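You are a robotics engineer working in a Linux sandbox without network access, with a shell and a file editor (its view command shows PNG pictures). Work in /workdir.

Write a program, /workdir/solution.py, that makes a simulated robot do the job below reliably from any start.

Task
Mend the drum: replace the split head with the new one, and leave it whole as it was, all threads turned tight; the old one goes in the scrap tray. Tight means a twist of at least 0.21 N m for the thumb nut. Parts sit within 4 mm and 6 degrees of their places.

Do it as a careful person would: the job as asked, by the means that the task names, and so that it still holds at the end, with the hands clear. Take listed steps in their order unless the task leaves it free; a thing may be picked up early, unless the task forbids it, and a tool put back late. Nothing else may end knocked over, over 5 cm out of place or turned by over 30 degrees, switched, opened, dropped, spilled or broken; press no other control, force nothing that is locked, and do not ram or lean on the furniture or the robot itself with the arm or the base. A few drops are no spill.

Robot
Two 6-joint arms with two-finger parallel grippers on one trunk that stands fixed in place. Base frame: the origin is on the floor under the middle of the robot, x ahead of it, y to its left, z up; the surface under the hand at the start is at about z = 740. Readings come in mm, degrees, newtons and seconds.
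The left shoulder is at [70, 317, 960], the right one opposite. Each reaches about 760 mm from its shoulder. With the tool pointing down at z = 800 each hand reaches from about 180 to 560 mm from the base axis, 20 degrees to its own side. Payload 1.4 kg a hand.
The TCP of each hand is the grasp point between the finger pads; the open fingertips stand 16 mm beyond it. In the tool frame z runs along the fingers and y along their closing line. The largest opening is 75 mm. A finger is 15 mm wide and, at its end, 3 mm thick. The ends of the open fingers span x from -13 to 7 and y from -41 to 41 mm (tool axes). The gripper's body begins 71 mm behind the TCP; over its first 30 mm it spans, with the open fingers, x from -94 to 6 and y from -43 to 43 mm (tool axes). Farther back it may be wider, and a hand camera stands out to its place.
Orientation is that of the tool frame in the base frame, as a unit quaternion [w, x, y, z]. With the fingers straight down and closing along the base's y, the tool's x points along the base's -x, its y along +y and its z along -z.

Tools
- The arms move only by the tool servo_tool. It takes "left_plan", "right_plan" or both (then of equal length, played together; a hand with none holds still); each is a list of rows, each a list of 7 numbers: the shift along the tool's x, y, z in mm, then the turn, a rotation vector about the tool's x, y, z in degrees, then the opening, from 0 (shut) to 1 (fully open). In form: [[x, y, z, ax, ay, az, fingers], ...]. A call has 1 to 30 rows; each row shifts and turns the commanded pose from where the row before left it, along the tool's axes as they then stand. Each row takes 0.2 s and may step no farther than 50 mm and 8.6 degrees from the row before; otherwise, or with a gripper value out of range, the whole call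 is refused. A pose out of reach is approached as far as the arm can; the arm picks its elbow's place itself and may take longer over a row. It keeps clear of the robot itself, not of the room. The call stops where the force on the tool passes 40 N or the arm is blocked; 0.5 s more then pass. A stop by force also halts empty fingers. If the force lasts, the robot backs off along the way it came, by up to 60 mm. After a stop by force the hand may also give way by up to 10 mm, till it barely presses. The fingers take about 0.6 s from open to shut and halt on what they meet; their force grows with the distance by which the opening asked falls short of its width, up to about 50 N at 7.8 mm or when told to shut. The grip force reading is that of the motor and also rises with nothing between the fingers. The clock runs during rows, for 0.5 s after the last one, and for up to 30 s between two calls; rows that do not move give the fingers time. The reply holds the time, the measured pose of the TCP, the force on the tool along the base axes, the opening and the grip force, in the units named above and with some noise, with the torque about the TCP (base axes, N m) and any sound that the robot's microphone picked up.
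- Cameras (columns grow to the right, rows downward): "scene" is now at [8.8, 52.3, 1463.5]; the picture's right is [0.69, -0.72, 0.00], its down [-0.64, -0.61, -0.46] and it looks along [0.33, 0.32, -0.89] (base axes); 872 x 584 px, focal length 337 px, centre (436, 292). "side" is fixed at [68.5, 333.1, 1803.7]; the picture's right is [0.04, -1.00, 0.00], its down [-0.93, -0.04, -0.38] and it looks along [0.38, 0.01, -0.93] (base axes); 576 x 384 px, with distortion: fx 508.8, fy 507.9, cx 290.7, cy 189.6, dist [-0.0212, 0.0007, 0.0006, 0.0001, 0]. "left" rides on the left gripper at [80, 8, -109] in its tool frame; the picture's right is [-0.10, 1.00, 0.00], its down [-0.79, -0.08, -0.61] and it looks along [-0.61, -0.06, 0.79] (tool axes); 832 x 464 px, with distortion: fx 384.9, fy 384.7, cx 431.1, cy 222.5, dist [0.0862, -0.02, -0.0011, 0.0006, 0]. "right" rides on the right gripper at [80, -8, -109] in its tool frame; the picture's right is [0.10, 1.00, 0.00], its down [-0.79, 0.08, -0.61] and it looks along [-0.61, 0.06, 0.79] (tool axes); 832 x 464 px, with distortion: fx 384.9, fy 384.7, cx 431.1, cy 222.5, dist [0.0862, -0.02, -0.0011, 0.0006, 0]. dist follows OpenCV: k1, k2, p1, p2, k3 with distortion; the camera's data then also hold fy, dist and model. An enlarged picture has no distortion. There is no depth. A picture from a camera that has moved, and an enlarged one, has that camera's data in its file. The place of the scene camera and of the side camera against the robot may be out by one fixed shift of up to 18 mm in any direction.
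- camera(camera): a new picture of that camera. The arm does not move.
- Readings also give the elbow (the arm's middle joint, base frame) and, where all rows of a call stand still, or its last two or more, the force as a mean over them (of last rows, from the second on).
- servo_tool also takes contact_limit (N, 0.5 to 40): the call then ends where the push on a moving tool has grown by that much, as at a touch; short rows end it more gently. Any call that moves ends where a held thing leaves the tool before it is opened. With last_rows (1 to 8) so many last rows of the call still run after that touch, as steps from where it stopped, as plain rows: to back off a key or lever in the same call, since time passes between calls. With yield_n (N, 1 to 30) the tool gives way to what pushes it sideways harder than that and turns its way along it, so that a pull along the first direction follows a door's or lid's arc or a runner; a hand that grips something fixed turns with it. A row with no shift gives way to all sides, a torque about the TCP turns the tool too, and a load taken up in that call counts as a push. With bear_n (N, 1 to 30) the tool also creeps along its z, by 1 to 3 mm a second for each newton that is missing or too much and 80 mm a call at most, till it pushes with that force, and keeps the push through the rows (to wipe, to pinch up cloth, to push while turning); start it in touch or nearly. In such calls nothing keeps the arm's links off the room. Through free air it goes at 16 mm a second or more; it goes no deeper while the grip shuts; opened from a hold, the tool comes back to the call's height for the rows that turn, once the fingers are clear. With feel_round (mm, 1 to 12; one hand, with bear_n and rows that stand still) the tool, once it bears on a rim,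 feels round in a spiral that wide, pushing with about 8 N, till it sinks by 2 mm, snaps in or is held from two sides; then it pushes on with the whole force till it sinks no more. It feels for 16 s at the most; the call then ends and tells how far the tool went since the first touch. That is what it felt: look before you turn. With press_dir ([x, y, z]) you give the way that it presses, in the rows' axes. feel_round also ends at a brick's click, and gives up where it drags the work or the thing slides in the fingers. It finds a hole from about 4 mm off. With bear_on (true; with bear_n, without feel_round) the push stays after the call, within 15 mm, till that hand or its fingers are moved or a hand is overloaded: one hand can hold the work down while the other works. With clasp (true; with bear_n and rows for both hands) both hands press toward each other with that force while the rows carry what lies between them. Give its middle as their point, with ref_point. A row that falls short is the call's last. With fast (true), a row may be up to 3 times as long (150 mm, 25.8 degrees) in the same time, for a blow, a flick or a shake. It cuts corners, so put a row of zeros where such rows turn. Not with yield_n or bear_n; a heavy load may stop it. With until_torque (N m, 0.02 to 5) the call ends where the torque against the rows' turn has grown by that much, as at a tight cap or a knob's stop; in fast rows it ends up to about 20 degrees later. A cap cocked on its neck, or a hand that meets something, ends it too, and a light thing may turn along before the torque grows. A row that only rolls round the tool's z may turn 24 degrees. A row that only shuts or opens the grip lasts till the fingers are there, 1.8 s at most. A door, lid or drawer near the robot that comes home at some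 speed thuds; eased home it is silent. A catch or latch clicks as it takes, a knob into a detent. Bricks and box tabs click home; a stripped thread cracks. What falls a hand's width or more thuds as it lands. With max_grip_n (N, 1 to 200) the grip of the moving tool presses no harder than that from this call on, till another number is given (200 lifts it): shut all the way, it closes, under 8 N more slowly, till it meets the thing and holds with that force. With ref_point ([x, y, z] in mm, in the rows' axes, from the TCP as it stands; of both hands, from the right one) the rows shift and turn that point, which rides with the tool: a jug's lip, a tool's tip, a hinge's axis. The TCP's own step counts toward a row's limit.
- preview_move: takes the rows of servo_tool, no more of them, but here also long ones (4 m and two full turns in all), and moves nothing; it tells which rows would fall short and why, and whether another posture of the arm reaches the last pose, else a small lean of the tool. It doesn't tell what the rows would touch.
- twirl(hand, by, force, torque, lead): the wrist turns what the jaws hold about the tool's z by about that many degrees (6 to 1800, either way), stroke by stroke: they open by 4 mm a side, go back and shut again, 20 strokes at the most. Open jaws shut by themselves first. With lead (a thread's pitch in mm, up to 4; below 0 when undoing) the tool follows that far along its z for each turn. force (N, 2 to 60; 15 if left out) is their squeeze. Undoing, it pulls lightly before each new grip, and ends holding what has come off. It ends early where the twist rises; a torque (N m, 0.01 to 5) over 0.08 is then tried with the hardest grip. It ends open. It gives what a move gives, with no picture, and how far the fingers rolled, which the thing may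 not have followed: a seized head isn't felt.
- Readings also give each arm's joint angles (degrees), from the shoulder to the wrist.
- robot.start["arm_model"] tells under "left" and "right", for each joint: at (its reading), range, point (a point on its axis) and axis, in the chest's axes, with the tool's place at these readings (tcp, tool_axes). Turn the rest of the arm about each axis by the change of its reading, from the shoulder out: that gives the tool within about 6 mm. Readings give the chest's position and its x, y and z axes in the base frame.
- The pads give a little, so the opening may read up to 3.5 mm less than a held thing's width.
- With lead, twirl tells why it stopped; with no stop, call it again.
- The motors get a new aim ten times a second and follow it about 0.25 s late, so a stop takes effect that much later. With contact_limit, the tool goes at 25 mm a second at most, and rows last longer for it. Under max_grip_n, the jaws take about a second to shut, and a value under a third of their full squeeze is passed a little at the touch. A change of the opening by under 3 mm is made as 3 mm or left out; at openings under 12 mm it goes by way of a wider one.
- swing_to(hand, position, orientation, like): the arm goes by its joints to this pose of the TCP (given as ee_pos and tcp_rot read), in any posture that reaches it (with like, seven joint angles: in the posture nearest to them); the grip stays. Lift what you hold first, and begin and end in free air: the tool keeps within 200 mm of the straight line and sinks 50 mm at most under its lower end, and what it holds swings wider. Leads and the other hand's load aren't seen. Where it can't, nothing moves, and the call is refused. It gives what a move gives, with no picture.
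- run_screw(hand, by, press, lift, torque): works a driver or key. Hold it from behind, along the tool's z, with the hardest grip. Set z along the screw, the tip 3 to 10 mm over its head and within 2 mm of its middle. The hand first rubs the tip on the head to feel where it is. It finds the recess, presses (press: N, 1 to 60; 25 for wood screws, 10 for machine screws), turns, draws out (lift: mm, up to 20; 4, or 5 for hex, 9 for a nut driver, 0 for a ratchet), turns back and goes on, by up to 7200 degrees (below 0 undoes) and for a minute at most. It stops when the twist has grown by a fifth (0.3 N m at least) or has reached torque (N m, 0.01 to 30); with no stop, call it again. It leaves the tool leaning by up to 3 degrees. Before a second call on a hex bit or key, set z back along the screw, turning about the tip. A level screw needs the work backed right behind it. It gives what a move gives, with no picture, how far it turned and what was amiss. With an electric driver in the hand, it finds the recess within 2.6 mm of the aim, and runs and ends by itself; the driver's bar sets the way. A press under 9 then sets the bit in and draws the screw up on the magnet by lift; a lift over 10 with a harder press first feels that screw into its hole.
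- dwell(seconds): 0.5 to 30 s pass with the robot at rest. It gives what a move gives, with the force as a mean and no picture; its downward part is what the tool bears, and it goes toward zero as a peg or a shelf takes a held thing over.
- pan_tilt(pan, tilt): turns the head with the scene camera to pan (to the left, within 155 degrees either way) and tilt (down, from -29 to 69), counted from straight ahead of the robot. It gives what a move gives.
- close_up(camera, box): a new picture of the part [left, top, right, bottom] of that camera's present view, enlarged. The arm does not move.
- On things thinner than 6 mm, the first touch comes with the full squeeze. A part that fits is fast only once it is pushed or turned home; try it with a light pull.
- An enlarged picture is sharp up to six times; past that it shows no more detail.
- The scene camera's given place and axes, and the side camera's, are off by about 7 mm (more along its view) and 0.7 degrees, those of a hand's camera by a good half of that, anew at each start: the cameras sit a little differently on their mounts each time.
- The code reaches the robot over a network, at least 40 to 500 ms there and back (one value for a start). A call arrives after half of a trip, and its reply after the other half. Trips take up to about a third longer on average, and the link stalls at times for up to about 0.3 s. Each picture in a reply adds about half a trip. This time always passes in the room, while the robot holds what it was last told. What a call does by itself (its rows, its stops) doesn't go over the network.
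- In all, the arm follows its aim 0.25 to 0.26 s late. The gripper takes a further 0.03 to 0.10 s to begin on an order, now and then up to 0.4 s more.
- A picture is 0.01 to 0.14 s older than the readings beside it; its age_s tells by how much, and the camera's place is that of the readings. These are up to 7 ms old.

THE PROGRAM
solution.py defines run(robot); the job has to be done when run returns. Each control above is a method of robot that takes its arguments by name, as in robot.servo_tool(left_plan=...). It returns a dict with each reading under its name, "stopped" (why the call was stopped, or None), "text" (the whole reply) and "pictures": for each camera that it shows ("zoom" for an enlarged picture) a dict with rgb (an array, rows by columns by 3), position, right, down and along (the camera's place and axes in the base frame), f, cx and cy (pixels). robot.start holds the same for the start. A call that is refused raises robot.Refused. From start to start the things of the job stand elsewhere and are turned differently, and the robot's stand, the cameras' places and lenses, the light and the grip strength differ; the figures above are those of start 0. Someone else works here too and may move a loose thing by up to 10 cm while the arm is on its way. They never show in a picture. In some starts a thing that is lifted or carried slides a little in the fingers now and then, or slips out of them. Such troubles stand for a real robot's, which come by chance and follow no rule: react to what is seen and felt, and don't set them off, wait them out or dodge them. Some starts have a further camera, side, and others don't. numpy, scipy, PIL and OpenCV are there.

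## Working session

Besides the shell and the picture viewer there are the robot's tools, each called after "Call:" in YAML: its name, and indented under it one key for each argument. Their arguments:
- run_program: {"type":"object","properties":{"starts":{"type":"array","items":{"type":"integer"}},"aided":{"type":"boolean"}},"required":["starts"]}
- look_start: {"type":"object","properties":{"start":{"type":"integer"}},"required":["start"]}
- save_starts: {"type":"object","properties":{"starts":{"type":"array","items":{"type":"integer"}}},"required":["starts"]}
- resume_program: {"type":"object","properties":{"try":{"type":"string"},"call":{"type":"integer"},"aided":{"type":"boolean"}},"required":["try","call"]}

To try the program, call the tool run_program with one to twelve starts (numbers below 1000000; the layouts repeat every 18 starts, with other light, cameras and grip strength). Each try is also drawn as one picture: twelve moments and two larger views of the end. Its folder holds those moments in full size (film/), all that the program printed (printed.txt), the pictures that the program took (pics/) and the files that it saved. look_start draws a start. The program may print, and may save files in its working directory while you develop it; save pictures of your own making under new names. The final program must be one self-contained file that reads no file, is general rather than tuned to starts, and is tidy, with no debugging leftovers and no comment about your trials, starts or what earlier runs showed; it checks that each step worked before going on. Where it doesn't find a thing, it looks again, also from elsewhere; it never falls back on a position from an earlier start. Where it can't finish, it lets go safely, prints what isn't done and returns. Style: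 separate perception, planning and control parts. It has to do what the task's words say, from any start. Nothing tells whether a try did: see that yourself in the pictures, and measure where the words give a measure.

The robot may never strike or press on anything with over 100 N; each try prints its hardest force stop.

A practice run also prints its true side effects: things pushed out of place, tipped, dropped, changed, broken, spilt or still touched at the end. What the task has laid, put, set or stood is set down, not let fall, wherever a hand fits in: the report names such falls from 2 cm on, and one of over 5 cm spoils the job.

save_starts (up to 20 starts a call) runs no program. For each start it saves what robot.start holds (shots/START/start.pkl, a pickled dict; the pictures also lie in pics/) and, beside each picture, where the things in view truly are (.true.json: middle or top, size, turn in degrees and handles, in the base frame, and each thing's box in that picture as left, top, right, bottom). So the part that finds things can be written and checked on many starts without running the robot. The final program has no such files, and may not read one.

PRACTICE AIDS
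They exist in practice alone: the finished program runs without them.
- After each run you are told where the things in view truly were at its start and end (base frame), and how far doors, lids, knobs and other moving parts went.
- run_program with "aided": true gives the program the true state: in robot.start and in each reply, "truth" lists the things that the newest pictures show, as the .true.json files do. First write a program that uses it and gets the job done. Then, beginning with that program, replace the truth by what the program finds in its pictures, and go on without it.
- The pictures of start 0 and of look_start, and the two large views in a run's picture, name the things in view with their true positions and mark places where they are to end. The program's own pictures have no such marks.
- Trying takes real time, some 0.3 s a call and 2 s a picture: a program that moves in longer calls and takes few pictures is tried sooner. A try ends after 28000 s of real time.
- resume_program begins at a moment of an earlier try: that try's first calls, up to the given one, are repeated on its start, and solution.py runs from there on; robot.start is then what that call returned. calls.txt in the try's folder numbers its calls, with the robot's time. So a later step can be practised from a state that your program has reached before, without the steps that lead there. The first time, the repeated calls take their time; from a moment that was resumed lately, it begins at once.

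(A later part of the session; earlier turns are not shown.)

```bash
cd /workdir && cat src/25_scene.py src/30_estimate.py src/40_world.py
```

```text
# ======================================================================================
# Perception: a first survey of the table from the head camera
# ======================================================================================

class TopView:
    """A picture redrawn as seen from straight above, true to scale at one height over the table."""

    CELL, CORNER, CELLS = 4.0, np.array([100.0, -750.0]), (240, 430)
    GRID = CORNER + CELL * np.indices(CELLS).transpose(1, 2, 0)

    def __init__(self, pic, camera, height):
        P = apply(inv(camera), np.dstack([self.GRID, np.full(self.CELLS, TABLE + height)]))
        px = pic.project(P)
        self.seen = pic.free(px.reshape(-1, 2)).reshape(self.CELLS) & (P[..., 2] > 25)
        rgb = np.log(pic.sample(pic.rgb, px).astype(np.float32) + 15)
        self.light = rgb.mean(-1)
        self.grain = cv2.medianBlur(np.abs(self.light - cv2.medianBlur(self.light, 5)), 5)
        self.blue = cv2.medianBlur(rgb[..., 2] - rgb[..., 0], 3)
        self.green = rgb[..., 1] - np.maximum(rgb[..., 0], rgb[..., 2])

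    @classmethod
    def ring(cls, image, inner, outer):
        """Mean of an image over a ring round each cell."""
        n = int(outer / cls.CELL)
        r = cls.CELL * np.hypot(*np.mgrid[-n:n + 1, -n:n + 1])
        kernel = ((r >= inner) & (r <= outer)).astype(np.float32)
        return cv2.filter2D(image.astype(np.float32), -1, kernel / kernel.sum(), borderType=cv2.BORDER_CONSTANT)

    @classmethod
    def beside(cls, image, offset):
        return np.roll(image, tuple(-np.rint(offset[:2] / cls.CELL).astype(int)), (0, 1))

    @classmethod
    def peaks(cls, score, least, count=3):
        score = cv2.GaussianBlur(score.astype(np.float32), (0, 0), 0.7)
        top = np.argwhere((score >= cv2.dilate(score, np.ones((21, 21), np.uint8))) & (score > least))
        return [tuple(i) for i in top[np.argsort(-score[top[:, 0], top[:, 1]])[:count]]]

    @classmethod
    def distance(cls, point):
        return np.linalg.norm(cls.GRID - point[:2], axis=-1)

    @classmethod
    def lookup(cls, image, P):
        i = np.clip(np.rint((np.asarray(P)[..., :2] - cls.CORNER) / cls.CELL).astype(int), 0, np.array(cls.CELLS) - 1)
        return image[i[..., 0], i[..., 1]]


def head_picture(data):
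    """A picture from the head camera without the shoulder plate."""
    pic = Picture(data)
    corners = [(x, y, PLATE[1, 2]) for x in (20, PLATE[1, 0] + 10) for y in PLATE[:, 1]]
    pic.block(apply(inv(pic.pose), corners))
    return pic


def glare_box(pic):
    """The box round a large washed-out patch, which an enlarged picture exposes better; None if there is none."""
    glare = (cv2.GaussianBlur(pic.rgb[..., :2].min(-1), (0, 0), 2) > 240) & (pic.blocked == 0)
    glare = cv2.morphologyEx(glare.astype(np.uint8), cv2.MORPH_OPEN, np.ones((11, 11), np.uint8))
    _, _, stats, middles = cv2.connectedComponentsWithStats(glare)
    for (x, y, w, h, area), middle in zip(stats[1:], middles[1:]):
        if area > 0.04 * glare.size and np.abs(middle / [pic.w, pic.h] - 0.5).max() < 0.25:
            return [int(v) for v in (x, y, x + w, y + h)]
    return None


def best_level_fit(pic, camera, shape, guesses, sigma):
    """The best edge fit of a level shape near any of the guessed poses: (pose in the base frame, support)."""
    fits = [locate(pic, shape, inv(camera) @ T, np.diag(np.square(sigma))) for T in guesses]
    if not fits:
        return None, 0.0
    best = max(fits, key=lambda fit: fit.merit)
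    return camera @ best.T, best.support


def find_drum(pic, camera):
    """Four dark knobs round a bright film."""
    view = TopView(pic, camera, NUT_SEAT + 30)
    bright = np.percentile(view.light[view.seen], 90)
    dark = np.clip((bright - view.light - 0.3) / 0.7, 0, 1) * view.seen
    knob, film = TopView.ring(dark, 0, 10), TopView.ring((1 - dark) * view.seen, 45, 72)
    yaws = np.arange(0, 90, 3.0)
    scores = np.array([np.min([TopView.beside(knob, ROD_CIRCLE * direction(yaw + 90 * i)) for i in range(4)], 0)
                       for yaw in yaws])
    score = (scores.max(0) - TopView.ring(dark, 88, 110)) * film
    guesses = [upright(*TopView.GRID[i], TABLE, yaws[scores[(..., *i)].argmax()]) for i in TopView.peaks(score, 0.1, 4)]
    T, support = best_level_fit(pic, camera, WHOLE_DRUM, guesses, (5, 5, 1, 0.3, 0.3, 3))
    note('drum', support, [score[i] for i in TopView.peaks(score, 0.2)])  #DBG
    return T if support > 0.38 else None


class Colours:
    """Sorts the cells of top views by their colour against that of the wood round the drum."""

    def __init__(self, pic, camera, drum):
        view = TopView(pic, camera, 0)
        near = view.seen & (np.abs(TopView.distance(drum[:3, 3]) - 190) < 50)
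        near &= (view.light > np.median(view.light[near]) - 0.1) & (view.green < 0.1)
        self.light, self.blue, self.grain = (np.median(image[near]) for image in (view.light, view.blue, view.grain))

    def wood(self, view):
        return (view.seen & (np.abs(view.blue - self.blue + 0.09) < 0.22) & (view.green < 0.03)
                & (view.grain < 2.5 * self.grain + 0.02) & (np.abs(view.light - self.light + 0.1) < 0.4))

    def white(self, view):
        return view.seen & (view.blue > self.blue + 0.13) & (view.light > self.light - 0.25)

    @staticmethod
    def green(view):
        return view.seen & (view.green > 0.15)


def find_new_head(pic, camera, colours, drum):
    """A white disc with wood round it."""
    view = TopView(pic, camera, NEW_HEAD_LEVEL + HEAD_HEIGHT)
    white = colours.white(view)
    score = (TopView.ring(white, 0, 74) - TopView.ring(white, 92, 112)) * (TopView.distance(drum[:3, 3]) > 150)
    guesses = [upright(*TopView.GRID[i], TABLE + NEW_HEAD_LEVEL) for i in TopView.peaks(score, 0.6, 2)]
    T, support = best_level_fit(pic, camera, HEAD, guesses, (6, 6, 1, 0.3, 0.3, 0.1))
    note('head', support, [score[i] for i in TopView.peaks(score, 0.3)])  #DBG
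    return T if support > 0.2 else None


def find_tray(pic, camera, colours):
    """A green square on the wood; a part of it may be hidden."""
    view = TopView(pic, camera, TRAY_HEIGHT - 8)
    green, wood = colours.green(view).astype(np.float32), colours.wood(view).astype(np.float32)
    offsets = TopView.CELL * np.mgrid[-52:53, -52:53].transpose(1, 2, 0)
    yaws, scores = np.arange(0, 90, 3.0), []
    for yaw in yaws:
        edge = np.abs(offsets @ rotvec((0, 0, yaw))[:2, :2]).max(-1) - TRAY_HALF
        inside, round_it = (edge < 0).astype(np.float32), ((edge > 0) & (edge < 25)).astype(np.float32)
        scores.append((cv2.filter2D(green - wood, -1, inside) + cv2.filter2D(0.3 * wood - green, -1, round_it)) / inside.sum())
    scores = np.array(scores)
    guesses = [upright(*TopView.GRID[i], TABLE, yaws[scores[(..., *i)].argmax()])
               for i in TopView.peaks(scores.max(0), 0.25, 2)]
    T, support = best_level_fit(pic, camera, TRAY, guesses, (6, 6, 1, 0.3, 0.3, 3))
    note('tray', support, [scores.max(0)[i] for i in TopView.peaks(scores.max(0), 0.1)])  #DBG
    return T if support > 0.2 else None


def largest_patch(mask, least):
    """The largest connected part of a mask, without its parts that are narrower than least mm."""
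    size = int(least / TopView.CELL) | 1
    mask = cv2.morphologyEx(mask.astype(np.uint8), cv2.MORPH_OPEN, cv2.getStructuringElement(cv2.MORPH_ELLIPSE, (size, size)))
    count, labels, stats, _ = cv2.connectedComponentsWithStats(mask)
    return labels == 1 + np.argmax(stats[1:, cv2.CC_STAT_AREA]) if count > 1 else mask > 0


def convex_patch(mask):
    filled = np.zeros(mask.shape, np.uint8)
    if mask.any():
        cv2.fillConvexPoly(filled, cv2.convexHull(cv2.findNonZero(mask.astype(np.uint8))), 1)
    return filled > 0


def distance_from(mask):
    return TopView.CELL * np.minimum(cv2.distanceTransform((~mask).astype(np.uint8), cv2.DIST_L2, 5), 500)


def map_table(pic, camera, colours, round_things):
    """Masks of the table top, bare or behind the known things, and of the leaflet, the large pale patch on it."""
    view = TopView(pic, camera, 0)
    table = largest_patch((distance_from(colours.green(view)) < 12) | colours.wood(view), 20)
    known = np.zeros(TopView.CELLS, bool)
    for T, radius, height in round_things:
        for z in np.linspace(0, height, 4):
            scale = (camera[2, 3] - TABLE) / (camera[2, 3] - TABLE - z)
            known |= TopView.distance(camera[:3, 3] + scale * (T[:3, 3] - camera[:3, 3])) < radius * scale
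    whole = convex_patch(table)
    pale = whole & ~table & ~known & (distance_from(colours.white(view)) < 50)
    strange = distance_from(whole & (table | known)) > 12
    return whole & (distance_from(strange) > 12), convex_patch(largest_patch(pale, 60))


def table_outline(table):
    """Mask of the smallest rectangle round a table that is seen in part."""
    corners = cv2.boxPoints(cv2.minAreaRect(cv2.findNonZero(table.astype(np.uint8))))
    return cv2.fillConvexPoly(np.zeros(table.shape, np.uint8), np.rint(corners).astype(np.int32), 1) > 0


# ======================================================================================
# Perception: where the hands and the things truly are
# ======================================================================================

class Estimator:
    """Kalman filter over the errors of the arms and of the scene camera, and the places (x, y, yaw) of things that
    stand level. An arm's errors: joint offsets, a shift and turn of its base, of its hand, and the joints' play."""

    JOINTS, BASE, HAND, PLAY, SIZE = slice(0, 6), slice(6, 12), slice(12, 18), slice(18, 24), 24
    PLAY_SIZE = np.array([0.1, 0.04, 0.04, 0.08, 0.08, 0.08])
    PRIOR = np.r_[1.5, 1.5, 1.5, 4, 4, 3, 6, 6, 6, 1.2, 1.2, 1, 4, 4, 4, 1.5, 1.5, 2, PLAY_SIZE]
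    PICTURE_NOISE = np.diag(np.array([0.12, 0.12, 0.12, 0.05, 0.05, 0.05]) ** 2)

    def __init__(self):
        self.x, self.P = np.zeros(0), np.zeros((0, 0))
        self.slots, self.kin = {}, {}
        self._slot("scene", np.zeros(9), (10, 10, 10, 5, 5, 7, 0.7, 0.7, 0.7))

    def _slot(self, name, value, sigma):
        if name not in self.slots:
            self.slots[name] = np.arange(len(self.x), len(self.x) + len(value))
            self.x, self.P = np.pad(self.x, (0, len(value))), np.pad(self.P, (0, len(value)))
        i = self.slots[name]
        self.x[i], self.P[i], self.P[:, i] = value, 0, 0
        self.P[i, i] = np.square(sigma)

    def add_arm(self, side, kin):
        """The errors are large in angle but leave the fingertips near their read place, which ties them together."""
        self.kin[side] = kin
        self._slot(side, np.zeros(self.SIZE), self.PRIOR)
        q, i = np.array([0, 25, -10, 70, 0, 0.0]), self.slots[side]
        H = self._jacobian(lambda x: self.tool(side, q, x), self.x, i)[:3]
        gain = self.P @ H.T @ np.linalg.inv(H @ self.P @ H.T + 10 ** 2 * np.eye(3))
        self.P -= gain @ H @ self.P

    def put(self, name, T, sigma=(10, 10, 5)):
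        self._slot(name, [T[0, 3], T[1, 3], heading(T[:, 0])], sigma)

    def doubt(self, name, mm, degrees):
        i = self.slots[name]
        self.P[i, i] += np.square([mm, mm, degrees])

    def place(self, name, height=0.0, x=None):
        px, py, yaw = (self.x if x is None else x)[self.slots[name]]
        return upright(px, py, TABLE + height, yaw)

    def _errors(self, side, x=None):
        e = (self.x if x is None else x)[self.slots[side]]
        at = shift(*self.kin[side].base)
        return e[self.JOINTS] + e[self.PLAY], at @ twist(e[self.BASE]) @ inv(at), twist(e[self.HAND])

    def tool(self, side, q, x=None):
        """True tool pose at read joint values."""
        offsets, base, hand = self._errors(side, x)
        return base @ self.kin[side].forward(q + offsets) @ hand

    def joints(self, side, T):
        """Read joint values that put the tool truly at T."""
        offsets, base, hand = self._errors(side)
        return self.kin[side].inverse(inv(base) @ T @ inv(hand)) - offsets

    def arm_moved(self, side, change):
        """The play in a joint is forgotten as the joint moves, and the other errors drift a little."""
        i = self.slots[side]
        keep = np.exp(-np.abs(change) / 3.0)
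        play = i[self.PLAY]
        self.x[play] *= keep
        self.P[play] *= keep[:, None]
        self.P[:, play] *= keep
        self.P[play, play] += self.PLAY_SIZE ** 2 * (1 - keep ** 2)
        self.P[i[self.JOINTS], i[self.JOINTS]] += 0.02 ** 2 * min(np.abs(change).max() / 45, 1)

    @staticmethod
    def _jacobian(function, x, indices):
        H, back = np.zeros((6, len(x))), inv(function(x))
        for i in indices:
            step = x.copy()
            step[i] += 0.01
            D = back @ function(step)
            H[:, i] = np.r_[D[:3, 3], np.degrees([D[2, 1], D[0, 2], D[1, 0]])] / 0.01
        return H

    def camera(self, viewer, x=None):
        """True pose of a hand's camera or of the scene camera."""
        if viewer.name in self.kin:
            return self.tool(viewer.name, viewer.q, x) @ viewer.mount
        e = (self.x if x is None else x)[self.slots[viewer.name]]
        return shift(*e[:3]) @ viewer.given @ twist(e[3:])

    def _view(self, viewer, name, height):
        def seen(x):
            return inv(self.camera(viewer, x)) @ self.place(name, height, x)
        return seen, np.r_[self.slots[viewer.name], self.slots[name]]

    def expect(self, viewer, name, height=0.0):
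        """Pose and covariance of a thing in the frame of a camera."""
        seen, indices = self._view(viewer, name, height)
        H = self._jacobian(seen, self.x, indices)
        return seen(self.x), H @ self.P @ H.T + self.PICTURE_NOISE

    def observe(self, viewer, name, height, fit):
        """Take in a fit that was made with expect's result as its prior."""
        seen, indices = self._view(viewer, name, height)
        x = self.x
        for _ in range(3):
            H = self._jacobian(seen, x, indices)
            precision = np.linalg.inv(H @ self.P @ H.T + self.PICTURE_NOISE)
            gain = self.P @ H.T @ precision
            x = self.x + gain @ (untwist(inv(seen(x)) @ fit.T) + H @ (x - self.x))
        self.x = x
        self.P = self.P - gain @ H @ self.P + gain @ np.linalg.inv(fit.info + precision) @ gain.T
        self.P = (self.P + self.P.T) / 2


# ======================================================================================
# Planning: what stands where, and how far an arm keeps from it
# ======================================================================================

PARKED = np.array([75.0, -17, 15, 72, 0, 0])            # of the left arm; the right one is its mirror image


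def corner_distance(beside, above):
    """Signed distance from a prism, given the distances from its side and from its end."""
    return np.hypot(np.maximum(beside, 0), np.maximum(above, 0)) + np.minimum(np.maximum(beside, above), 0)


class World:
    """All that is known of the table and the parts. Things that stand on the table are kept by name."""

    def __init__(self):
        self.estimator = Estimator()
        self.table = self.leaflet = None                    # top views of the distance to the edge of each
        self.map_shift = np.zeros(3)
        self.nuts = dict.fromkeys(range(4), NUT_SEAT)       # height of the nut on each rod
        self.hoop_on = self.head_on = True
        self.standing = {}                                  # name: (radius, height)
        self.home = None                                    # where the drum belongs

    def place(self, name, height=0.0):
        return self.estimator.place(name, height)

    def stand(self, name, T, radius, height, sigma=(3, 3, 2)):
        self.estimator.put(name, T, sigma)
        self.standing[name] = (radius, height)

    def rod(self, i, height=0.0):
        return (self.place("drum") @ rod_pose(i, height))[:3, 3]

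    def drum(self):
        return drum_shape(self.head_on, self.hoop_on, self.nuts)

    def cylinders(self):
        """(name, foot, radius, height) of upright cylinders that hold the round things."""
        middle = self.place("drum")[:3, 3]
        out = [("drum", middle, HEAD_RADIUS, HEAD_SEAT + HEAD_HEIGHT)]
        out += [("fitted hoop", middle, HEAD_RADIUS, HOOP_SEAT + HOOP_HEIGHT)] * self.hoop_on
        for i in range(4):
            foot = self.rod(i)
            out += [("lug", foot, 10, 46), (f"rod {i}", foot, 4, ROD_TOP)] + [("fitted hoop", foot, 13, NUT_SEAT)] * self.hoop_on
            if i in self.nuts:
                out.append((f"knob {i}", foot, KNOB_RADIUS, self.nuts[i] + NUT_HEIGHT))
        return out + [(name, self.place(name)[:3, 3], *size) for name, size in self.standing.items()]

    def clearance(self, balls, ignore=()):
        """The gap between each ball (x, y, z, radius) and the nearest obstacle."""
        def prism(side, top, bottom=-np.inf):
            return corner_distance(side, np.maximum(z - top, bottom - z))

        P, z = balls[..., :3], balls[..., 2]
        gap = prism(np.maximum(P[..., 0] - PLATE[1, 0], np.abs(P[..., 1]) - PLATE[1, 1]), PLATE[1, 2], PLATE[0, 2]) - 8
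        gap = np.minimum(gap, prism(np.hypot(P[..., 0], P[..., 1]) - 90, 1600))
        if "table" not in ignore:
            gap = np.minimum(gap, z - TABLE)
        if self.leaflet is not None:
            gap = np.minimum(gap, prism(TopView.lookup(self.leaflet, P - self.map_shift), TABLE + LEAFLET_HEIGHT) - 15)
        if "tray" in self.estimator.slots and "tray" not in ignore:
            wall = np.abs(np.abs(apply(inv(self.place("tray")), P)[..., :2]).max(-1) - TRAY_HALF + 2.5) - 2.5
            gap = np.minimum(gap, prism(wall, TABLE + TRAY_HEIGHT))
        for name, foot, radius, height in self.cylinders() if "drum" in self.estimator.slots else []:
            if name not in ignore:
                gap = np.minimum(gap, prism(np.hypot(P[..., 0] - foot[0], P[..., 1] - foot[1]) - radius, TABLE + height))
        return gap - balls[..., 3]


def hand_balls(width):
    """Balls (x, y, z, radius) in the tool's frame that stand for the fingers, the gripper and its camera."""
    levels, backs, thick = np.array(Fingers.SECTIONS)[::-1].T
    balls = []
    for z in (16, 9, 2, -5, -11, -18, -26, -36, -48, -62):
        back = np.interp(z, levels, backs)
        balls += [(x, s * (width / 2 + np.interp(z, levels, thick)), z, 0)
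                  for x in np.linspace(back, 6, int((6 - back) / 16) + 2) for s in (-1, 1)]
    balls += [(x, y, z, 0) for x in (-94, -44, 6) for y in (-44, 0, 44) for z in (-71, -101)]
    return np.array(balls + [(-44, 0, -125, 38), (-44, 0, -160, 38), (30, 0, -135, 18), (80, 0, -112, 31)], float)


def rim_balls(T, radius, heights):
    P = np.vstack([circle(radius, z, 25)[:, :3] for z in heights])
    return np.column_stack([apply(T, P), np.zeros(len(P))])


class Reach:
    """Which poses one arm can take and how clear of everything it then is."""

    def __init__(self, world, side, kin):
        self.world, self.side, self.kin = world, side, kin
        self.load = np.zeros((0, 4))                        # balls of a held thing in the tool's frame
        self.other_arm = np.zeros((0, 4))

    def joints(self, T):
        return self.world.estimator.joints(self.side, T)

    def tool(self, q):
        return self.world.estimator.tool(self.side, q)

    def balls(self, q, width, load=None):
        """Balls in the base frame for the hand, its load and the forearm, at rows of joint values."""
        T = self.tool(q)
        hand = np.vstack([hand_balls(width), self.load if load is None else load])
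        _, elbow, first, wrist = self.kin.frames(q)[0]
        links = np.stack([wrist, first, (2 * first + elbow) / 3, (first + 2 * elbow) / 3, elbow], -2)
        P = np.concatenate([hand[:, :3] @ np.swapaxes(T[..., :3, :3], -1, -2) + T[..., None, :3, 3], links], -2)
        radii = np.broadcast_to(np.r_[hand[:, 3], 44, 44, 40, 40, 45], P.shape[:-1])
        return np.concatenate([P, radii[..., None]], -1)

    def room(self, q, width, ignore=(), load=None, margin=3.0):
        """Least gap for each row of joint values; far below zero where they are out of reach."""
        q = np.asarray(q)
        gaps = np.full(q.shape[:-1], -999.0)
        ok = self.kin.margin(q) > margin
        if ok.any():
            balls = self.balls(q[ok], width, load)
            gap = self.world.clearance(balls, ignore)
            for x in self.other_arm:
                gap = np.minimum(gap, np.linalg.norm(balls[..., :3] - x[:3], axis=-1) - balls[..., 3] - x[3])
            hand, upper_arm = balls[:, :-5], np.linspace(self.kin.base, balls[:, -1, :3], 4)[:3, :, None]
            own = np.linalg.norm(hand[..., :3] - upper_arm, axis=-1).min(0) - hand[..., 3] - 50
            gaps[ok] = np.minimum(gap.min(-1), own.min(-1))
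        return gaps

    def ease(self, poses, width, ignore=(), load=None):
        """How freely the arm takes each tool pose: its gap to things and to its joints' limits, 15 at the most."""
        q = self.joints(np.asarray(poses))
        return np.minimum(np.minimum(self.room(q, width, ignore, load), self.kin.margin(q) - 2), 15)

    def route(self, start, goal, width):
        """Joint values to pass through on a clear way from start to goal; None if no way is found."""
        for gap in (20.0, 10.0, 3.0):
            stops = Router(self, start, goal, width, gap).find()
            note('   route', stops and len(stops) - 2, 20 - gap)  #DBG
            if stops:
                return stops[1:]
        return None


class Router:
    """Finds a way in joint space that keeps a gap to everything; near its ends it may be as close as they are."""

    WEIGHTS = np.array([1, 1, 1, 0.5, 0.5, 0.35])

    def __init__(self, reach, start, goal, width, gap):
        self.reach, self.kin, self.width, self.gap = reach, reach.kin, width, gap
        self.ends = np.array([start, goal])
        self.end_rooms = reach.room(self.ends, width, margin=-20)
        self.end_places = self.kin.forward(self.ends)[:, :3, 3]
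        self.margin = min(self.kin.margin(self.ends).min() - 1, 2)

    def clear(self, q):
        away = np.linalg.norm(self.kin.forward(q)[..., None, :3, 3] - self.end_places, axis=-1)
        need = np.minimum((self.end_rooms - 3 + 0.2 * away).min(-1), self.gap)
        return self.reach.room(q, self.width, margin=self.margin) >= need

    def passable(self, *stops):
        return all(self.clear(np.linspace(a, b, int(np.abs(b - a).max() / 2.5) + 6)).all() for a, b in zip(stops[:-1], stops[1:]))

    def lifted(self, q, rise):
        T = self.kin.forward(q)
        inward = -direction(heading(T[:3, 3] - self.kin.base))
        for pull in (0, 40, 80, 140, -40, -80) if rise else ():
            high = self.kin.inverse(shift(*(rise * UP + pull * inward)) @ T)
            if self.kin.margin(high) > 2:
                return [high]
        return []

    def find(self):
        start, goal = self.ends
        for a, b in sorted(itertools.product((0, 40, 90, 160), repeat=2), key=sum):
            stops = [start, *self.lifted(start, a), *self.lifted(goal, b), goal]
            if self.passable(*stops):
                return stops
        stops = self.search()
        return stops and self.shortened(stops)

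    def search(self):
        """Grow a random tree of ways from each end until the two meet."""
        rng = np.random.default_rng(0)
        trees = [[[end]] + [[end, q] for q in self.lifted(end, 40) if self.passable(end, q)] for end in self.ends]

        def nearest(tree, targets):
            gaps = np.linalg.norm((targets[:, None] - [way[-1] for way in tree]) * self.WEIGHTS, axis=-1)
            return [tree[k] for k in gaps.argmin(1)], gaps.min(1)

        for _ in range(60):
            noise = rng.normal(0, (25, 35, 35, 12, 15, 60), (40, 6)) * rng.random((40, 1))
            noise[:, 3] -= noise[:, 1] + noise[:, 2]
            targets = self.ends[0] + rng.random((40, 1)) * (self.ends[1] - self.ends[0]) + noise
            for tree in trees:
                ways, gaps = nearest(tree, targets)
                tips = np.array([way[-1] for way in ways])
                steps = np.linspace(tips, tips + (targets - tips) * np.minimum(12 / gaps, 1)[:, None], 7)[1:]
                tree += [way + [q] for way, q, ok in zip(ways, steps[-1], self.clear(steps).all(0)) if ok]
            ways, gaps = nearest(trees[1], np.array([way[-1] for way in trees[0][-60:]]))
            for k in np.argsort(gaps)[:3]:
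                first, second = trees[0][-60:][k], ways[k]
                if self.passable(first[-1], second[-1]):
                    return first + second[::-1]
        return None

    def shortened(self, stops):
        out, k = [stops[0]], 0
        while k < len(stops) - 1:
            k = next((j for j in range(len(stops) - 1, k + 1, -1) if self.passable(stops[k], stops[j])), k + 1)
            out.append(stops[k])
        return out
```

```bash
cd /workdir && cat src/45_plans.py src/50_arm.py src/60_eyes.py
```

```text
# ======================================================================================
# Planning: grips, strokes and parking places
# ======================================================================================

PINCH = np.array([-1.0, 0.0, 10.0])     # where the pads take a small thing, in the tool's frame
TIPS = np.array([0.5, 0.0, 16.0])       # the middle between the fingertips
KNOB_GRIP = 32.7                        # height of the pinch over a nut's foot
NUT_CLEAR = 42.0                        # opening at which the fingers pass round a knob


def nut_grip(foot, azimuth, lean):
    return shift(*(foot + KNOB_GRIP * UP)) @ tool_turn(azimuth, lean) @ shift(*-PINCH)


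class Strokes:
    """How a nut is turned: by which arm, at what lean of the hand, and between which azimuths."""

    def __init__(self, side, lean, lo, hi):
        self.side, self.lean, self.lo, self.hi = side, lean, lo, hi
        self.middle, self.span = (lo + hi) / 2, hi - lo


def plan_strokes(world, reaches, i):
    """The longest stroke on the nut of one rod, with a hand as upright as can be."""
    options = []
    for reach in reaches:
        azimuths = heading(world.rod(i) - reach.kin.base) + np.arange(-105, 106, 5.0)
        for lean in (0, 8, 16, 24, 30, 36, -10):
            ok = np.ones(len(azimuths), bool)
            for height, slack in ((NUT_SEAT, 0), (NUT_SEAT, 12), (NUT_SEAT + 20, 0)):
                foot = world.rod(i, height) + slack * direction(azimuths.mean())
                q = reach.joints(np.array([nut_grip(foot, a, lean) for a in azimuths]))
                ok &= reach.room(q, NUT_CLEAR, [f"rod {i}", f"knob {i}"], margin=5) > 1.5
            ends = np.flatnonzero(np.diff(np.r_[0, ok, 0])).reshape(-1, 2)
            options += [Strokes(reach.side, lean, azimuths[a], azimuths[b - 1]) for a, b in ends if b - a > 5]
    return max(options, key=lambda s: s.span - 1.5 * abs(s.lean), default=None)


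def plan_view(reach, mount, target, turned=0.0, distance=250.0, lean=10.0):
    """Joint values from which the hand's camera has the target beyond its fingertips; None if there are none.
    turned counts from the arm's own line to the target."""
    sight, line = rotvec((0, -28, 0)) @ UP, heading(target - reach.kin.base)
    options = [(abs(a) / 15 + abs(b - lean) / 10 + abs(d) / 25, tool_turn(line + turned + a, b), distance + d)
               for a in (0, -20, 20, -45, 45) for b in (-10, 0, 10, 20, 30, 40, 50, 60) for d in (0, -30, 30, -60, 60, 110)]
    options.sort(key=lambda option: option[0])
    q = reach.joints(np.array([shift(*(target - apply(R, mount[:3, 3] + d * sight))) @ R for _, R, d in options]))
    good = np.flatnonzero(reach.room(q, 75) > 20)
    return q[good[0]] if len(good) else None


def free_places(world, radius, height, near, keep_out=np.zeros((0, 4))):
    """Bare places on the table for a round thing, the handiest first; keep_out holds balls that the arms need."""
    places = np.dstack([TopView.GRID, np.full(TopView.CELLS, TABLE)])[::3, ::3].reshape(-1, 3)
    edge = TopView.lookup(world.table, places - world.map_shift) - radius
    bare = (edge > 12) & (np.abs(apply(inv(world.place("tray")), places)).max(1) > TRAY_HALF)
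    places, edge = places[bare], edge[bare]
    gap = world.clearance(np.column_stack([places + 15 * UP, np.full(len(places), radius)]), ["table"]) - 35
    for x in keep_out[keep_out[:, 2] - keep_out[:, 3] < TABLE + height + 40]:
        beside = np.hypot(*(places - x[:3]).T[:2]) - radius
        gap = np.minimum(gap, corner_distance(beside - 15, x[2] - TABLE - height) - x[3] - 12)
    cost = np.linalg.norm(places - near, axis=1) - 3 * np.minimum(edge, 70) - 3 * np.minimum(gap, 30) - 12 * np.minimum(gap, 0)
    return places[gap > -25][np.argsort(cost[gap > -25])]


def spots(reach, places, grips, width, ignore=(), apart=80.0):
    """Yields places where a held thing can be set down, well apart, each with the tool pose for it.
    grips(place) lists the tool poses to choose from."""
    places = places[np.linalg.norm(places - reach.kin.base, axis=1) < 760]
    while len(places):
        poses = np.array(grips(places[0]))
        ease = np.minimum(reach.ease(poses, width, ["table", *ignore]), reach.ease(shift(z=50) @ poses, width, ignore))
        if ease.max() > 8:
            yield places[0], poses[np.argmax(ease > min(ease.max() - 1, 12))]
        places = places[np.linalg.norm(places - places[0], axis=1) > (apart if ease.max() > 8 else 15)]


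# --- the hoop

HOOP_CLEAR = 24.0                       # opening at which the fingers pass on both sides of the hoop's wall
FITTED = ("drum", "fitted hoop", *(f"knob {i}" for i in range(4)))


def hoop_grips(lean):
    """Tool poses in the hoop's frame that pinch its wall from above between two ears, the best first."""
    return [turn(z=45 + aside) @ shift(HOOP_WALL, 0, 10.5 + 5 * np.sin(np.radians(lean))) @ tool_turn(way, lean) @ shift(*-TIPS)
            for aside in (0, -15, 15) for way in (90, -90)]


def hoop_load(hoop):
    return np.vstack([rim_balls(hoop, 89, (0,)), np.column_stack([[(hoop @ T)[:3, :3] @ (EAR_REACH, 0, 0) + hoop[:3, 3]
                                                                   for T in QUARTERS], np.zeros(4)])])


def plan_hoop_grip(reach, hoop, grip, ignore):
    """(ease, pose of the hoop) for the one of the hoop's four like poses at which the arm takes a grip best."""
    hoops = hoop @ np.array(QUARTERS)
    ease = np.minimum(reach.ease(hoops @ grip, HOOP_CLEAR, ignore), reach.ease(shift(z=45) @ hoops @ grip, HOOP_CLEAR, ignore))
    ease = ease - 0.002 * np.linalg.norm((hoops @ grip)[:, :3, 3] - reach.kin.base - (300, 0, -100), axis=1)
    return ease.max(), hoops[ease.argmax()]


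# --- the heads

class SideGrip:
    """A hand that points at a head from the side and a little from above, one finger over its edge and one under it."""

    def __init__(self, side, roll, azimuth, pitch):
        self.side, self.roll, self.azimuth, self.pitch = side, roll, azimuth, pitch
        self.ahead, self.turn = direction(azimuth), tool_turn(azimuth, 90 - pitch, roll)

    def edge(self, centre):
        return centre - HEAD_RADIUS * self.ahead

    def pose(self, edge, depth, width):
        """The tool pose that has a point on the lower pad, so far behind its tip, at an opening."""
        return shift(*edge) @ self.turn @ shift(-TIPS[0], np.sign(self.turn[2, 1]) * width / 2, depth - TIPS[2])


HEAD_CLEAR = 34.0                       # opening at which the fingers pass round a head's edge
HEAD_WAYS = (("drum", "tray"), ("rest", "drum"))
SHALLOW, DEEP = 8.0, 18.0               # how far the lower finger reaches under a head on the shell, and on its rest


def tray_edge(world, grip):
    """Where the near edge of a head lies when the head is at the tray's far side."""
    tray = world.place("tray", TRAY_FLOOR)
    room = (TRAY_HALF - 10 - HEAD_RADIUS) / np.abs(grip.ahead @ tray[:3, :2]).max()
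    return grip.edge(tray[:3, 3] + room * grip.ahead)


def head_stations(world, where, grip):
    """The tool poses that the hand passes through as it takes or leaves a head, and what it may touch there."""
    if where == "drum":
        edge, ignore = grip.edge(world.place("drum", HEAD_SEAT)[:3, 3]), FITTED
        steps = (-4, SHALLOW), (-4, -20), (25, -25), (160 * np.sin(np.radians(grip.pitch)) + 20, DEEP)
    elif where == "rest":
        edge, ignore = grip.edge(world.place("new head", NEW_HEAD_LEVEL)[:3, 3]), ("new head", *FITTED[1:])
        steps = (-4, DEEP), (-4, -20), (25, -25), (70, DEEP)
    else:
        edge, ignore = tray_edge(world, grip), FITTED[1:]
        steps = (2 * HEAD_RADIUS * np.sin(np.radians(grip.pitch)) + 35, SHALLOW), (25, SHALLOW), (32, -12), (70, -12)
    return [grip.pose(edge + rise * UP, depth, HEAD_CLEAR) for rise, depth in steps], ignore


def plan_side_grip(world, reach, roll, where):
    """(cost, grip) of the flattest free side grip at the drum, the rest or the tray."""
    best = np.inf, None
    for pitch in {"drum": (10, 14, 18, 22, 26), "rest": (10, 14, 18, 22), "tray": (20, 26, 32, 38, 44, 50)}[where]:
        grips = [SideGrip(reach.side, roll, azimuth, pitch) for azimuth in range(-150, 151, 3)]
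        stations = [head_stations(world, where, grip) for grip in grips]
        ease = reach.ease([poses for poses, _ in stations], HEAD_CLEAR, stations[0][1]).min(1)
        ease = np.minimum(ease, (np.roll(ease, 1) + ease + np.roll(ease, -1)).clip(0) / 3 + 1)
        cost = pitch / (3 if where == "tray" else 1) - 1.5 * min(ease.max(), 9)
        if ease.max() > 2.5 and cost < best[0]:
            best = cost, grips[ease.argmax()]
        if ease.max() >= 9:
            break
    return best


def plan_head_move(world, reaches, source, target):
    """(cost, grip, grip): the side grips of one arm at the two ends of a head's way; None where there are none."""
    options = [(999.0, None, None)]
    for reach, roll in itertools.product(reaches, (-90, 90)):
        cost, take = plan_side_grip(world, reach, roll, source)
        if take:
            more, leave = plan_side_grip(world, reach, roll, target)
            options.append((cost + more, take, leave))
    return min(options, key=lambda option: option[0])


def head_room(world, reaches):
    """Balls for the room that the hands and the heads will need as the heads are changed."""
    balls = [np.zeros((0, 4))]
    for way in HEAD_WAYS:
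        for where, grip in zip(way, filter(None, plan_head_move(world, reaches, *way)[1:])):
            reach = next(reach for reach in reaches if reach.side == grip.side)
            balls += list(reach.balls(reach.joints(np.array(head_stations(world, where, grip)[0])), HEAD_CLEAR))
            note('  head plan', where, grip.side, grip.roll, grip.azimuth, grip.pitch)  #DBG
    return np.vstack(balls)


def plan_hoop(world, reaches):
    """(side, grip, the hoop's pose on the table) for parking the hoop where it least hinders the change of heads."""
    drum = world.place("drum", HOOP_SEAT)
    places, options = free_places(world, EAR_REACH - 12, HOOP_HEIGHT, drum[:3, 3]), []
    for reach in reaches:
        for lean in (0, 15, 30):
            ease, grip = max(((plan_hoop_grip(reach, drum, grip, FITTED)[0] - k / 4, grip) for k, grip in enumerate(hoop_grips(lean))),
                             key=lambda option: option[0])
            if ease < 5:
                continue
            found = spots(reach, places, lambda place: [upright(*place, yaw) @ grip for yaw in range(0, 360, 20)], HOOP_CLEAR)
            for rank, (place, T) in enumerate(itertools.islice(found, 3)):
                world.stand("hoop", T @ inv(grip), EAR_REACH - 8, HOOP_HEIGHT)
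                hindrance = sum(plan_head_move(world, reaches, *way)[0] for way in HEAD_WAYS)
                del world.standing["hoop"]
                options.append((hindrance + 2 * rank + lean / 3 - ease / 2, reach.side, grip, T @ inv(grip)))
            if any(option[1] == reach.side for option in options) and min(option[0] for option in options) < 12:
                break
    note('  hoop options', [(round(o[0]), o[1][0], o[3][:2, 3].round()) for o in options])  #DBG
    return min(options, key=lambda option: option[0])[1:] if options else None


# ======================================================================================
# Control: one arm
# ======================================================================================

class Unfinished(Exception):
    """The job cannot go on; the text says why."""


class Arm:
    """Moves a hand to true poses: it undoes the estimated errors and leads each joint by its friction."""

    FRICTION = np.array([0.25, 0.6, 0.7, 0.4, 0.35, 0.35])
    FULL_WIDTH = 75.0

    def __init__(self, robot, side, world):
        self.robot, self.side, self.estimator = robot, side, world.estimator
        self.kin = Kinematics(robot.start, side)
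        self.estimator.add_arm(side, self.kin)
        self.reach = Reach(world, side, self.kin)
        self.q = None
        self._read(robot.start)
        self.command, self.aim, self.way = self.q.copy(), self.q.copy(), np.zeros(6)
        self.friction, self.sag = self.FRICTION.copy(), np.zeros(6)
        self.opening = self.width
        self.given_mounts = [inv(self.kin.forward(self.q)) @ Picture(robot.start["pictures"][side]).pose]
        self.mount = self.given_mounts[0]

    def _read(self, reply):
        name = self.side + "_"
        R = Rotation.from_quat(reply[name + "tcp_rot"], scalar_first=True).as_matrix()
        q = self.kin.inverse(pose(R, reply[name + "ee_pos"]))
        if self.q is not None:
            self.estimator.arm_moved(self.side, q - self.q)
        self.q, self.reply = q, reply
        self.force = np.array(reply.get(name + "mean force", reply[name + "force"]))
        self.torque = np.array(reply[name + "torque"])
        self.width = reply[name + "grip_width"]

    @property
    def tool(self):
        return self.estimator.tool(self.side, self.q)

    @property
    def camera(self):
        return self.tool @ self.mount

    def joints(self, T):
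        return self.estimator.joints(self.side, T)

    def reaches(self, T, margin=2.0):
        return self.kin.margin(self.joints(T)) > margin

    def picture(self, box=None, masked=True):
        """A picture from the hand's camera, and the joint values at that moment."""
        if box is None:
            pic = Picture(self.robot.camera(camera=self.side)["pictures"][self.side])
        else:
            pic = Picture(self.robot.close_up(camera=self.side, box=[int(v) for v in box])["pictures"]["zoom"])
        first = self.given_mounts[0]
        self.given_mounts.append(inv(self.kin.forward(self.q)) @ pic.pose)
        given = first @ twist(np.median([untwist(inv(first) @ T) for T in self.given_mounts], axis=0))
        self.q = self.kin.inverse(pic.pose @ inv(given))
        if masked:
            for hull in Fingers(self.width).hulls():
                pic.block(apply(inv(self.mount), hull))
        return pic

    def _send(self, commands, openings, **options):
        """Play commanded joint values as rows; returns why the robot stopped early, or None."""
        most = 3.0 if options.get("fast") else 1.0
        rows, ends, at = [], [], self.kin.forward(self.command)
        for q, opening in zip(commands, openings):
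            goal = self.kin.forward(q)
            step = untwist(inv(at) @ goal)
            count = int(max(np.linalg.norm(step[:3]) / 49, np.linalg.norm(step[3:]) / 8.55) / most) + 1
            for k in range(count, 0, -1):
                step = np.round(untwist(inv(at) @ goal) / k, 8)
                at = at @ twist(step)
                rows.append([*step.tolist(), float(np.clip(opening / self.FULL_WIDTH, 0, 1))])
                ends.append((at, opening))
        for i in range(0, len(rows), 30):
            self._read(self.robot.servo_tool(**{self.side + "_plan": rows[i:i + 30]}, **options))
            at, self.opening = ends[min(i + 30, len(rows)) - 1]
            self.command = self.kin.inverse(at)
            if self.reply["stopped"] or "out of reach" in self.reply["text"]:
                self.command, self.aim, self.way = self.q.copy(), self.q.copy(), np.zeros(6)
                return self.reply["stopped"] or "out of reach"
        return None

    def play(self, path, openings=None, free=False, **options):
        """Follow read joint values, each joint led by its friction in the way that it is going.
        A move through free air also tells how large that friction is."""
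        commands, trailing, run = [], self.q.copy() if free else self.aim.copy(), np.zeros(6)
        for q in path:
            way = np.where(np.abs(q - trailing) > 0.03, np.sign(q - trailing), self.way)
            run = np.where(way == self.way, run, 0) + 0.7 * np.abs(q - trailing)
            trailing += 0.7 * (q - trailing)
            self.way, self.aim = way, q
            commands.append(q + self.sag + way * self.friction)
        stopped = self._send(commands, [self.opening] * len(path) if openings is None else openings, **options)
        if free and not stopped:
            short = np.clip(self.aim - self.q, -0.6, 0.6) * (run > 0.8)
            self.sag = self.sag + 0.15 * short
            self.friction = np.clip(self.friction + 0.15 * short * self.way, 0.3 * self.FRICTION, 3 * self.FRICTION)
        return stopped

    def line(self, T, step=25.0, angle=6.0):
        """Read joint values along the straight way to a true pose."""
        start = self.estimator.tool(self.side, self.aim)
        move = untwist(inv(start) @ T)
        count = int(max(np.linalg.norm(move[:3]) / step, np.linalg.norm(move[3:]) / angle)) + 1
        return list(self.joints(np.array([between(start, T, (k + 1) / count) for k in range(count)])))

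    def glide(self, T, step=25.0, angle=6.0, rest=1, **options):
        """Go straight to a true pose."""
        path = self.line(T, step, angle)
        return self.play(path + path[-1:] * rest, **options)

    def travel(self, goal, opening=None, step=35.0, angle=7.5, rest=2):
        """Go by the joints, on a clear way, to read joint values; each leg starts and ends gently."""
        opening = self.opening if opening is None else opening
        path, stops = [self.aim], self.reach.route(self.aim, goal, max(self.width, opening))
        if stops is None:
            raise Unfinished(f"the {self.side} arm finds no clear way")
        for stop in stops:
            poses = self.kin.forward(np.linspace(path[-1], stop, 9))
            moves = np.array([untwist(inv(a) @ b) for a, b in zip(poses[:-1], poses[1:])])
            count = int(8 * max(np.linalg.norm(moves[:, :3], axis=1).max() / step,
                                np.linalg.norm(moves[:, 3:], axis=1).max() / angle)) + 2
            speed = np.minimum(np.minimum(np.arange(count), np.arange(count)[::-1]) + 1, 2.0)
            path += list(path[-1] + np.outer(np.cumsum(speed) / speed.sum(), stop - path[-1]))
        path = path[1:] + [goal] * rest
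        return self.play(path, [opening] * len(path), free=True)

    def relax(self):
        """Stop pressing on anything: aim at where the hand is."""
        self.aim, self.way = self.q.copy(), np.zeros(6)
        self._send([self.q + self.sag], [self.opening])

    def lower(self, T, most=12.0, way=-UP):
        """Go to a true pose and on past it until the hand is held back; returns how far past it the hand got,
        or None if it met nothing."""
        for beyond in np.arange(6.0, most + 7, 4.0):
            self.glide(shift(*(beyond * way)) @ T, step=3)
            past = (self.tool[:3, 3] - T[:3, 3]) @ way
            note('   lower', beyond, 'miss', self.tool[:3, 3] - T[:3, 3], 'F', self.force)  #DBG
            if beyond - past > 5:
                return past
        return None

    def grip(self, opening, **options):
        """Set the fingers' opening in mm with the arm at rest; returns the width that they reach."""
        self._send([self.command], [opening], **options)
        return self.width


# ======================================================================================
# Looking: the head's and the hands' cameras keep the world up to date
# ======================================================================================

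class Crew:
    """Both arms and the cameras. One arm works at a time while the other is parked at its side."""

    def __init__(self, robot):
        self.robot, self.world = robot, World()
        self.arms = {side: Arm(robot, side, self.world) for side in ("left", "right")}
        self.calibrated = set()
        self.pan = robot.start["head pan, tilt"][0]

    @property
    def reaches(self):
        return [arm.reach for arm in self.arms.values()]

    def park(self, arm):
        goal = PARKED * [1 if arm.side == "left" else -1, 1, 1, 1, 1, 1]
        if np.abs(arm.aim - goal).max() > 3:
            if "drum" not in self.world.estimator.slots:
                arm.travel(np.r_[arm.aim[0], goal[1:]], rest=0)
            arm.travel(goal, rest=0)
        points = np.array([arm.kin.base, *arm.kin.frames(arm.q)[0], arm.tool[:3, 3]])
        balls = np.vstack([np.linspace(a, b, 4) for a, b in zip(points[1:3], points[2:4])] + [points[[0, 4, 5]]])
        for other in self.arms.values():
            if other is not arm:
                other.reach.other_arm = np.column_stack([balls, np.full(len(balls), 65)])

    def take_arm(self, side):
        """Make one arm the working one."""
        self.park(self.arms["right" if side == "left" else "left"])
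        arm = self.arms[side]
        if side not in self.calibrated:
            self.calibrate(arm)
        return arm

    def overview(self, pan, tilt, camera="scene"):
        """A picture of the table from above; pan counts from the way in which the head first looked."""
        self.robot.pan_tilt(pan=self.pan + pan, tilt=tilt)
        pic = head_picture(self.robot.camera(camera=camera)["pictures"][camera])
        box = glare_box(pic)
        return head_picture(self.robot.close_up(camera=camera, box=box)["pictures"]["zoom"]) if box else pic

    def overviews(self):
        """Pictures of the table from one place after another, with the arms out of the way."""
        for arm in self.arms.values():
            self.park(arm)
        yield self.overview(0, 60)
        if "side" in self.robot.start["pictures"]:
            yield self.overview(0, 60, "side")
        for pan, tilt in ((25, 52), (-25, 52), (55, 45), (-55, 45)):
            yield self.overview(pan, tilt)

    def survey(self):
        """Find the drum, the new head, the tray, the leaflet and the table's top."""
        world = self.world
        for pic in self.overviews():
            drum = find_drum(pic, pic.pose)
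            if drum is None:
                continue
            colours = Colours(pic, pic.pose, drum)
            head, tray = find_new_head(pic, pic.pose, colours, drum), find_tray(pic, pic.pose, colours)
            if head is not None and tray is not None:
                break
        else:
            raise Unfinished("the drum, the new head and the tray were not all found")
        round_things = [(drum, 118, 105), (head, 100, 47)]
        table, leaflet = map_table(pic, pic.pose, colours, round_things)
        bounds = table_outline(table)
        for pan in (35, -35):
            pic = self.overview(pan, 58)
            table |= bounds & map_table(pic, pic.pose, Colours(pic, pic.pose, drum), round_things)[0]
        world.table, world.leaflet = distance_from(~table), distance_from(leaflet)
        world.surveyed = drum[:3, 3]
        for name, T in (("drum", drum), ("new head", head), ("tray", tray)):
            world.estimator.put(name, T, (12, 12, 1.5))
        world.standing["new head"] = (HEAD_RADIUS, NEW_HEAD_LEVEL + HEAD_HEIGHT)

    def look(self, arm, name, shape, level=0.0, doubts=((0, 0),), least=0.3, box=None, others=()):
        """Measure a thing with a hand's camera, allowing for ever larger moves (mm, degrees) until it is found."""
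        estimator = self.world.estimator
        pic = arm.picture(box)
        for mm, degrees in doubts:
            before = estimator.P.copy()
            estimator.doubt(name, mm, degrees)
            guess, cov = estimator.expect(arm.side, arm.q, arm.mount, name, level)
            fit = locate(pic, shape, guess, cov, others)
            seen(self, arm, name, pic, shape, guess, cov, fit, others, mm)  #DBG
            if fit.support > least and fit.surprise < 40:
                estimator.observe(arm.side, arm.q, arm.mount, name, level, fit)
                return fit
            estimator.P = before
        return None

    def look_at_drum(self, arm, load=None):
        """Measure the drum; load is the shape and the pose in the tool's frame of what the hand holds."""
        others = [(load[0], inv(arm.mount) @ load[1])] if load else []
        return self.look(arm, "drum", self.world.drum(), doubts=((2, 1), (6, 5), (40, 15)), others=others)

    def held(self, arm, shape, guess, sigma, pivot, box=None, others=()):
        """The fit of a held thing, as a pose in the tool's frame. sigma tells how far it may have slid and turned,
        along the tool's axes and about a pivot in the tool's frame."""
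        pic = arm.picture(box)
        centred = Group([(shape, shift(*-pivot) @ guess)])
        fit = locate(pic, centred, inv(arm.mount) @ shift(*pivot), np.diag(np.square(sigma)), others)
        cv2.imwrite(f'o{Logged.count:04d}.jpg', draw(pic, centred, fit.T, others), [1, 70])  #DBG
        fit.T = arm.mount @ fit.T @ shift(*-pivot) @ guess
        note(' held #', Logged.count, 'sup %.2f n %d' % (fit.support, fit.count), 'moved', untwist(shift(*-pivot) @ fit.T @ inv(guess) @ shift(*pivot)), 'origin', fit.T[:3, 3] - guess[:3, 3], 'tilt %.1f' % tilt_of(arm.tool @ fit.T))  #DBG
        return fit

    def calibrate(self, arm):
        """Learn where the camera sits against the fingers, and the arm's errors from views round the drum."""
        world, views = self.world, 0
        for turned, lean, distance in ((0, 10, 320), (50, 20, 260), (90, 0, 260), (0, 40, 250), (-50, 20, 260), (-90, 0, 260)):
            q = plan_view(arm.reach, arm.mount, world.place("drum", 80)[:3, 3], turned, distance, lean)
            if q is None:
                continue
            arm.travel(q, Arm.FULL_WIDTH)
            if views == 0:
                fit = locate(arm.picture(masked=False), Fingers(arm.width), inv(arm.given_mounts[0]),
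                             np.diag(np.square([4, 4, 4, 0.3, 0.3, 0.3])))
                note('fingers', fit.support, untwist(inv(arm.given_mounts[0]) @ inv(fit.T)))  #DBG
                arm.mount = inv(fit.T)
            views += self.look(arm, "drum", world.drum(), doubts=((0, 0), (10, 3), (50, 15))) is not None
        if views < 3:
            raise Unfinished(f"the {arm.side} hand's camera does not find the drum")
        if not self.calibrated:
            world.home = world.place("drum")
            world.map_shift = (world.place("drum")[:3, 3] - world.surveyed) * [1, 1, 0]
            for name in ("new head", "tray"):
                world.estimator.put(name, shift(*world.map_shift) @ world.place(name), (8, 8, 1.5))
        self.calibrated.add(arm.side)
        note('errors', world.estimator.x[world.estimator.slots[arm.side]][:18], 'drum', world.place("drum")[:2, 3])  #DBG
```

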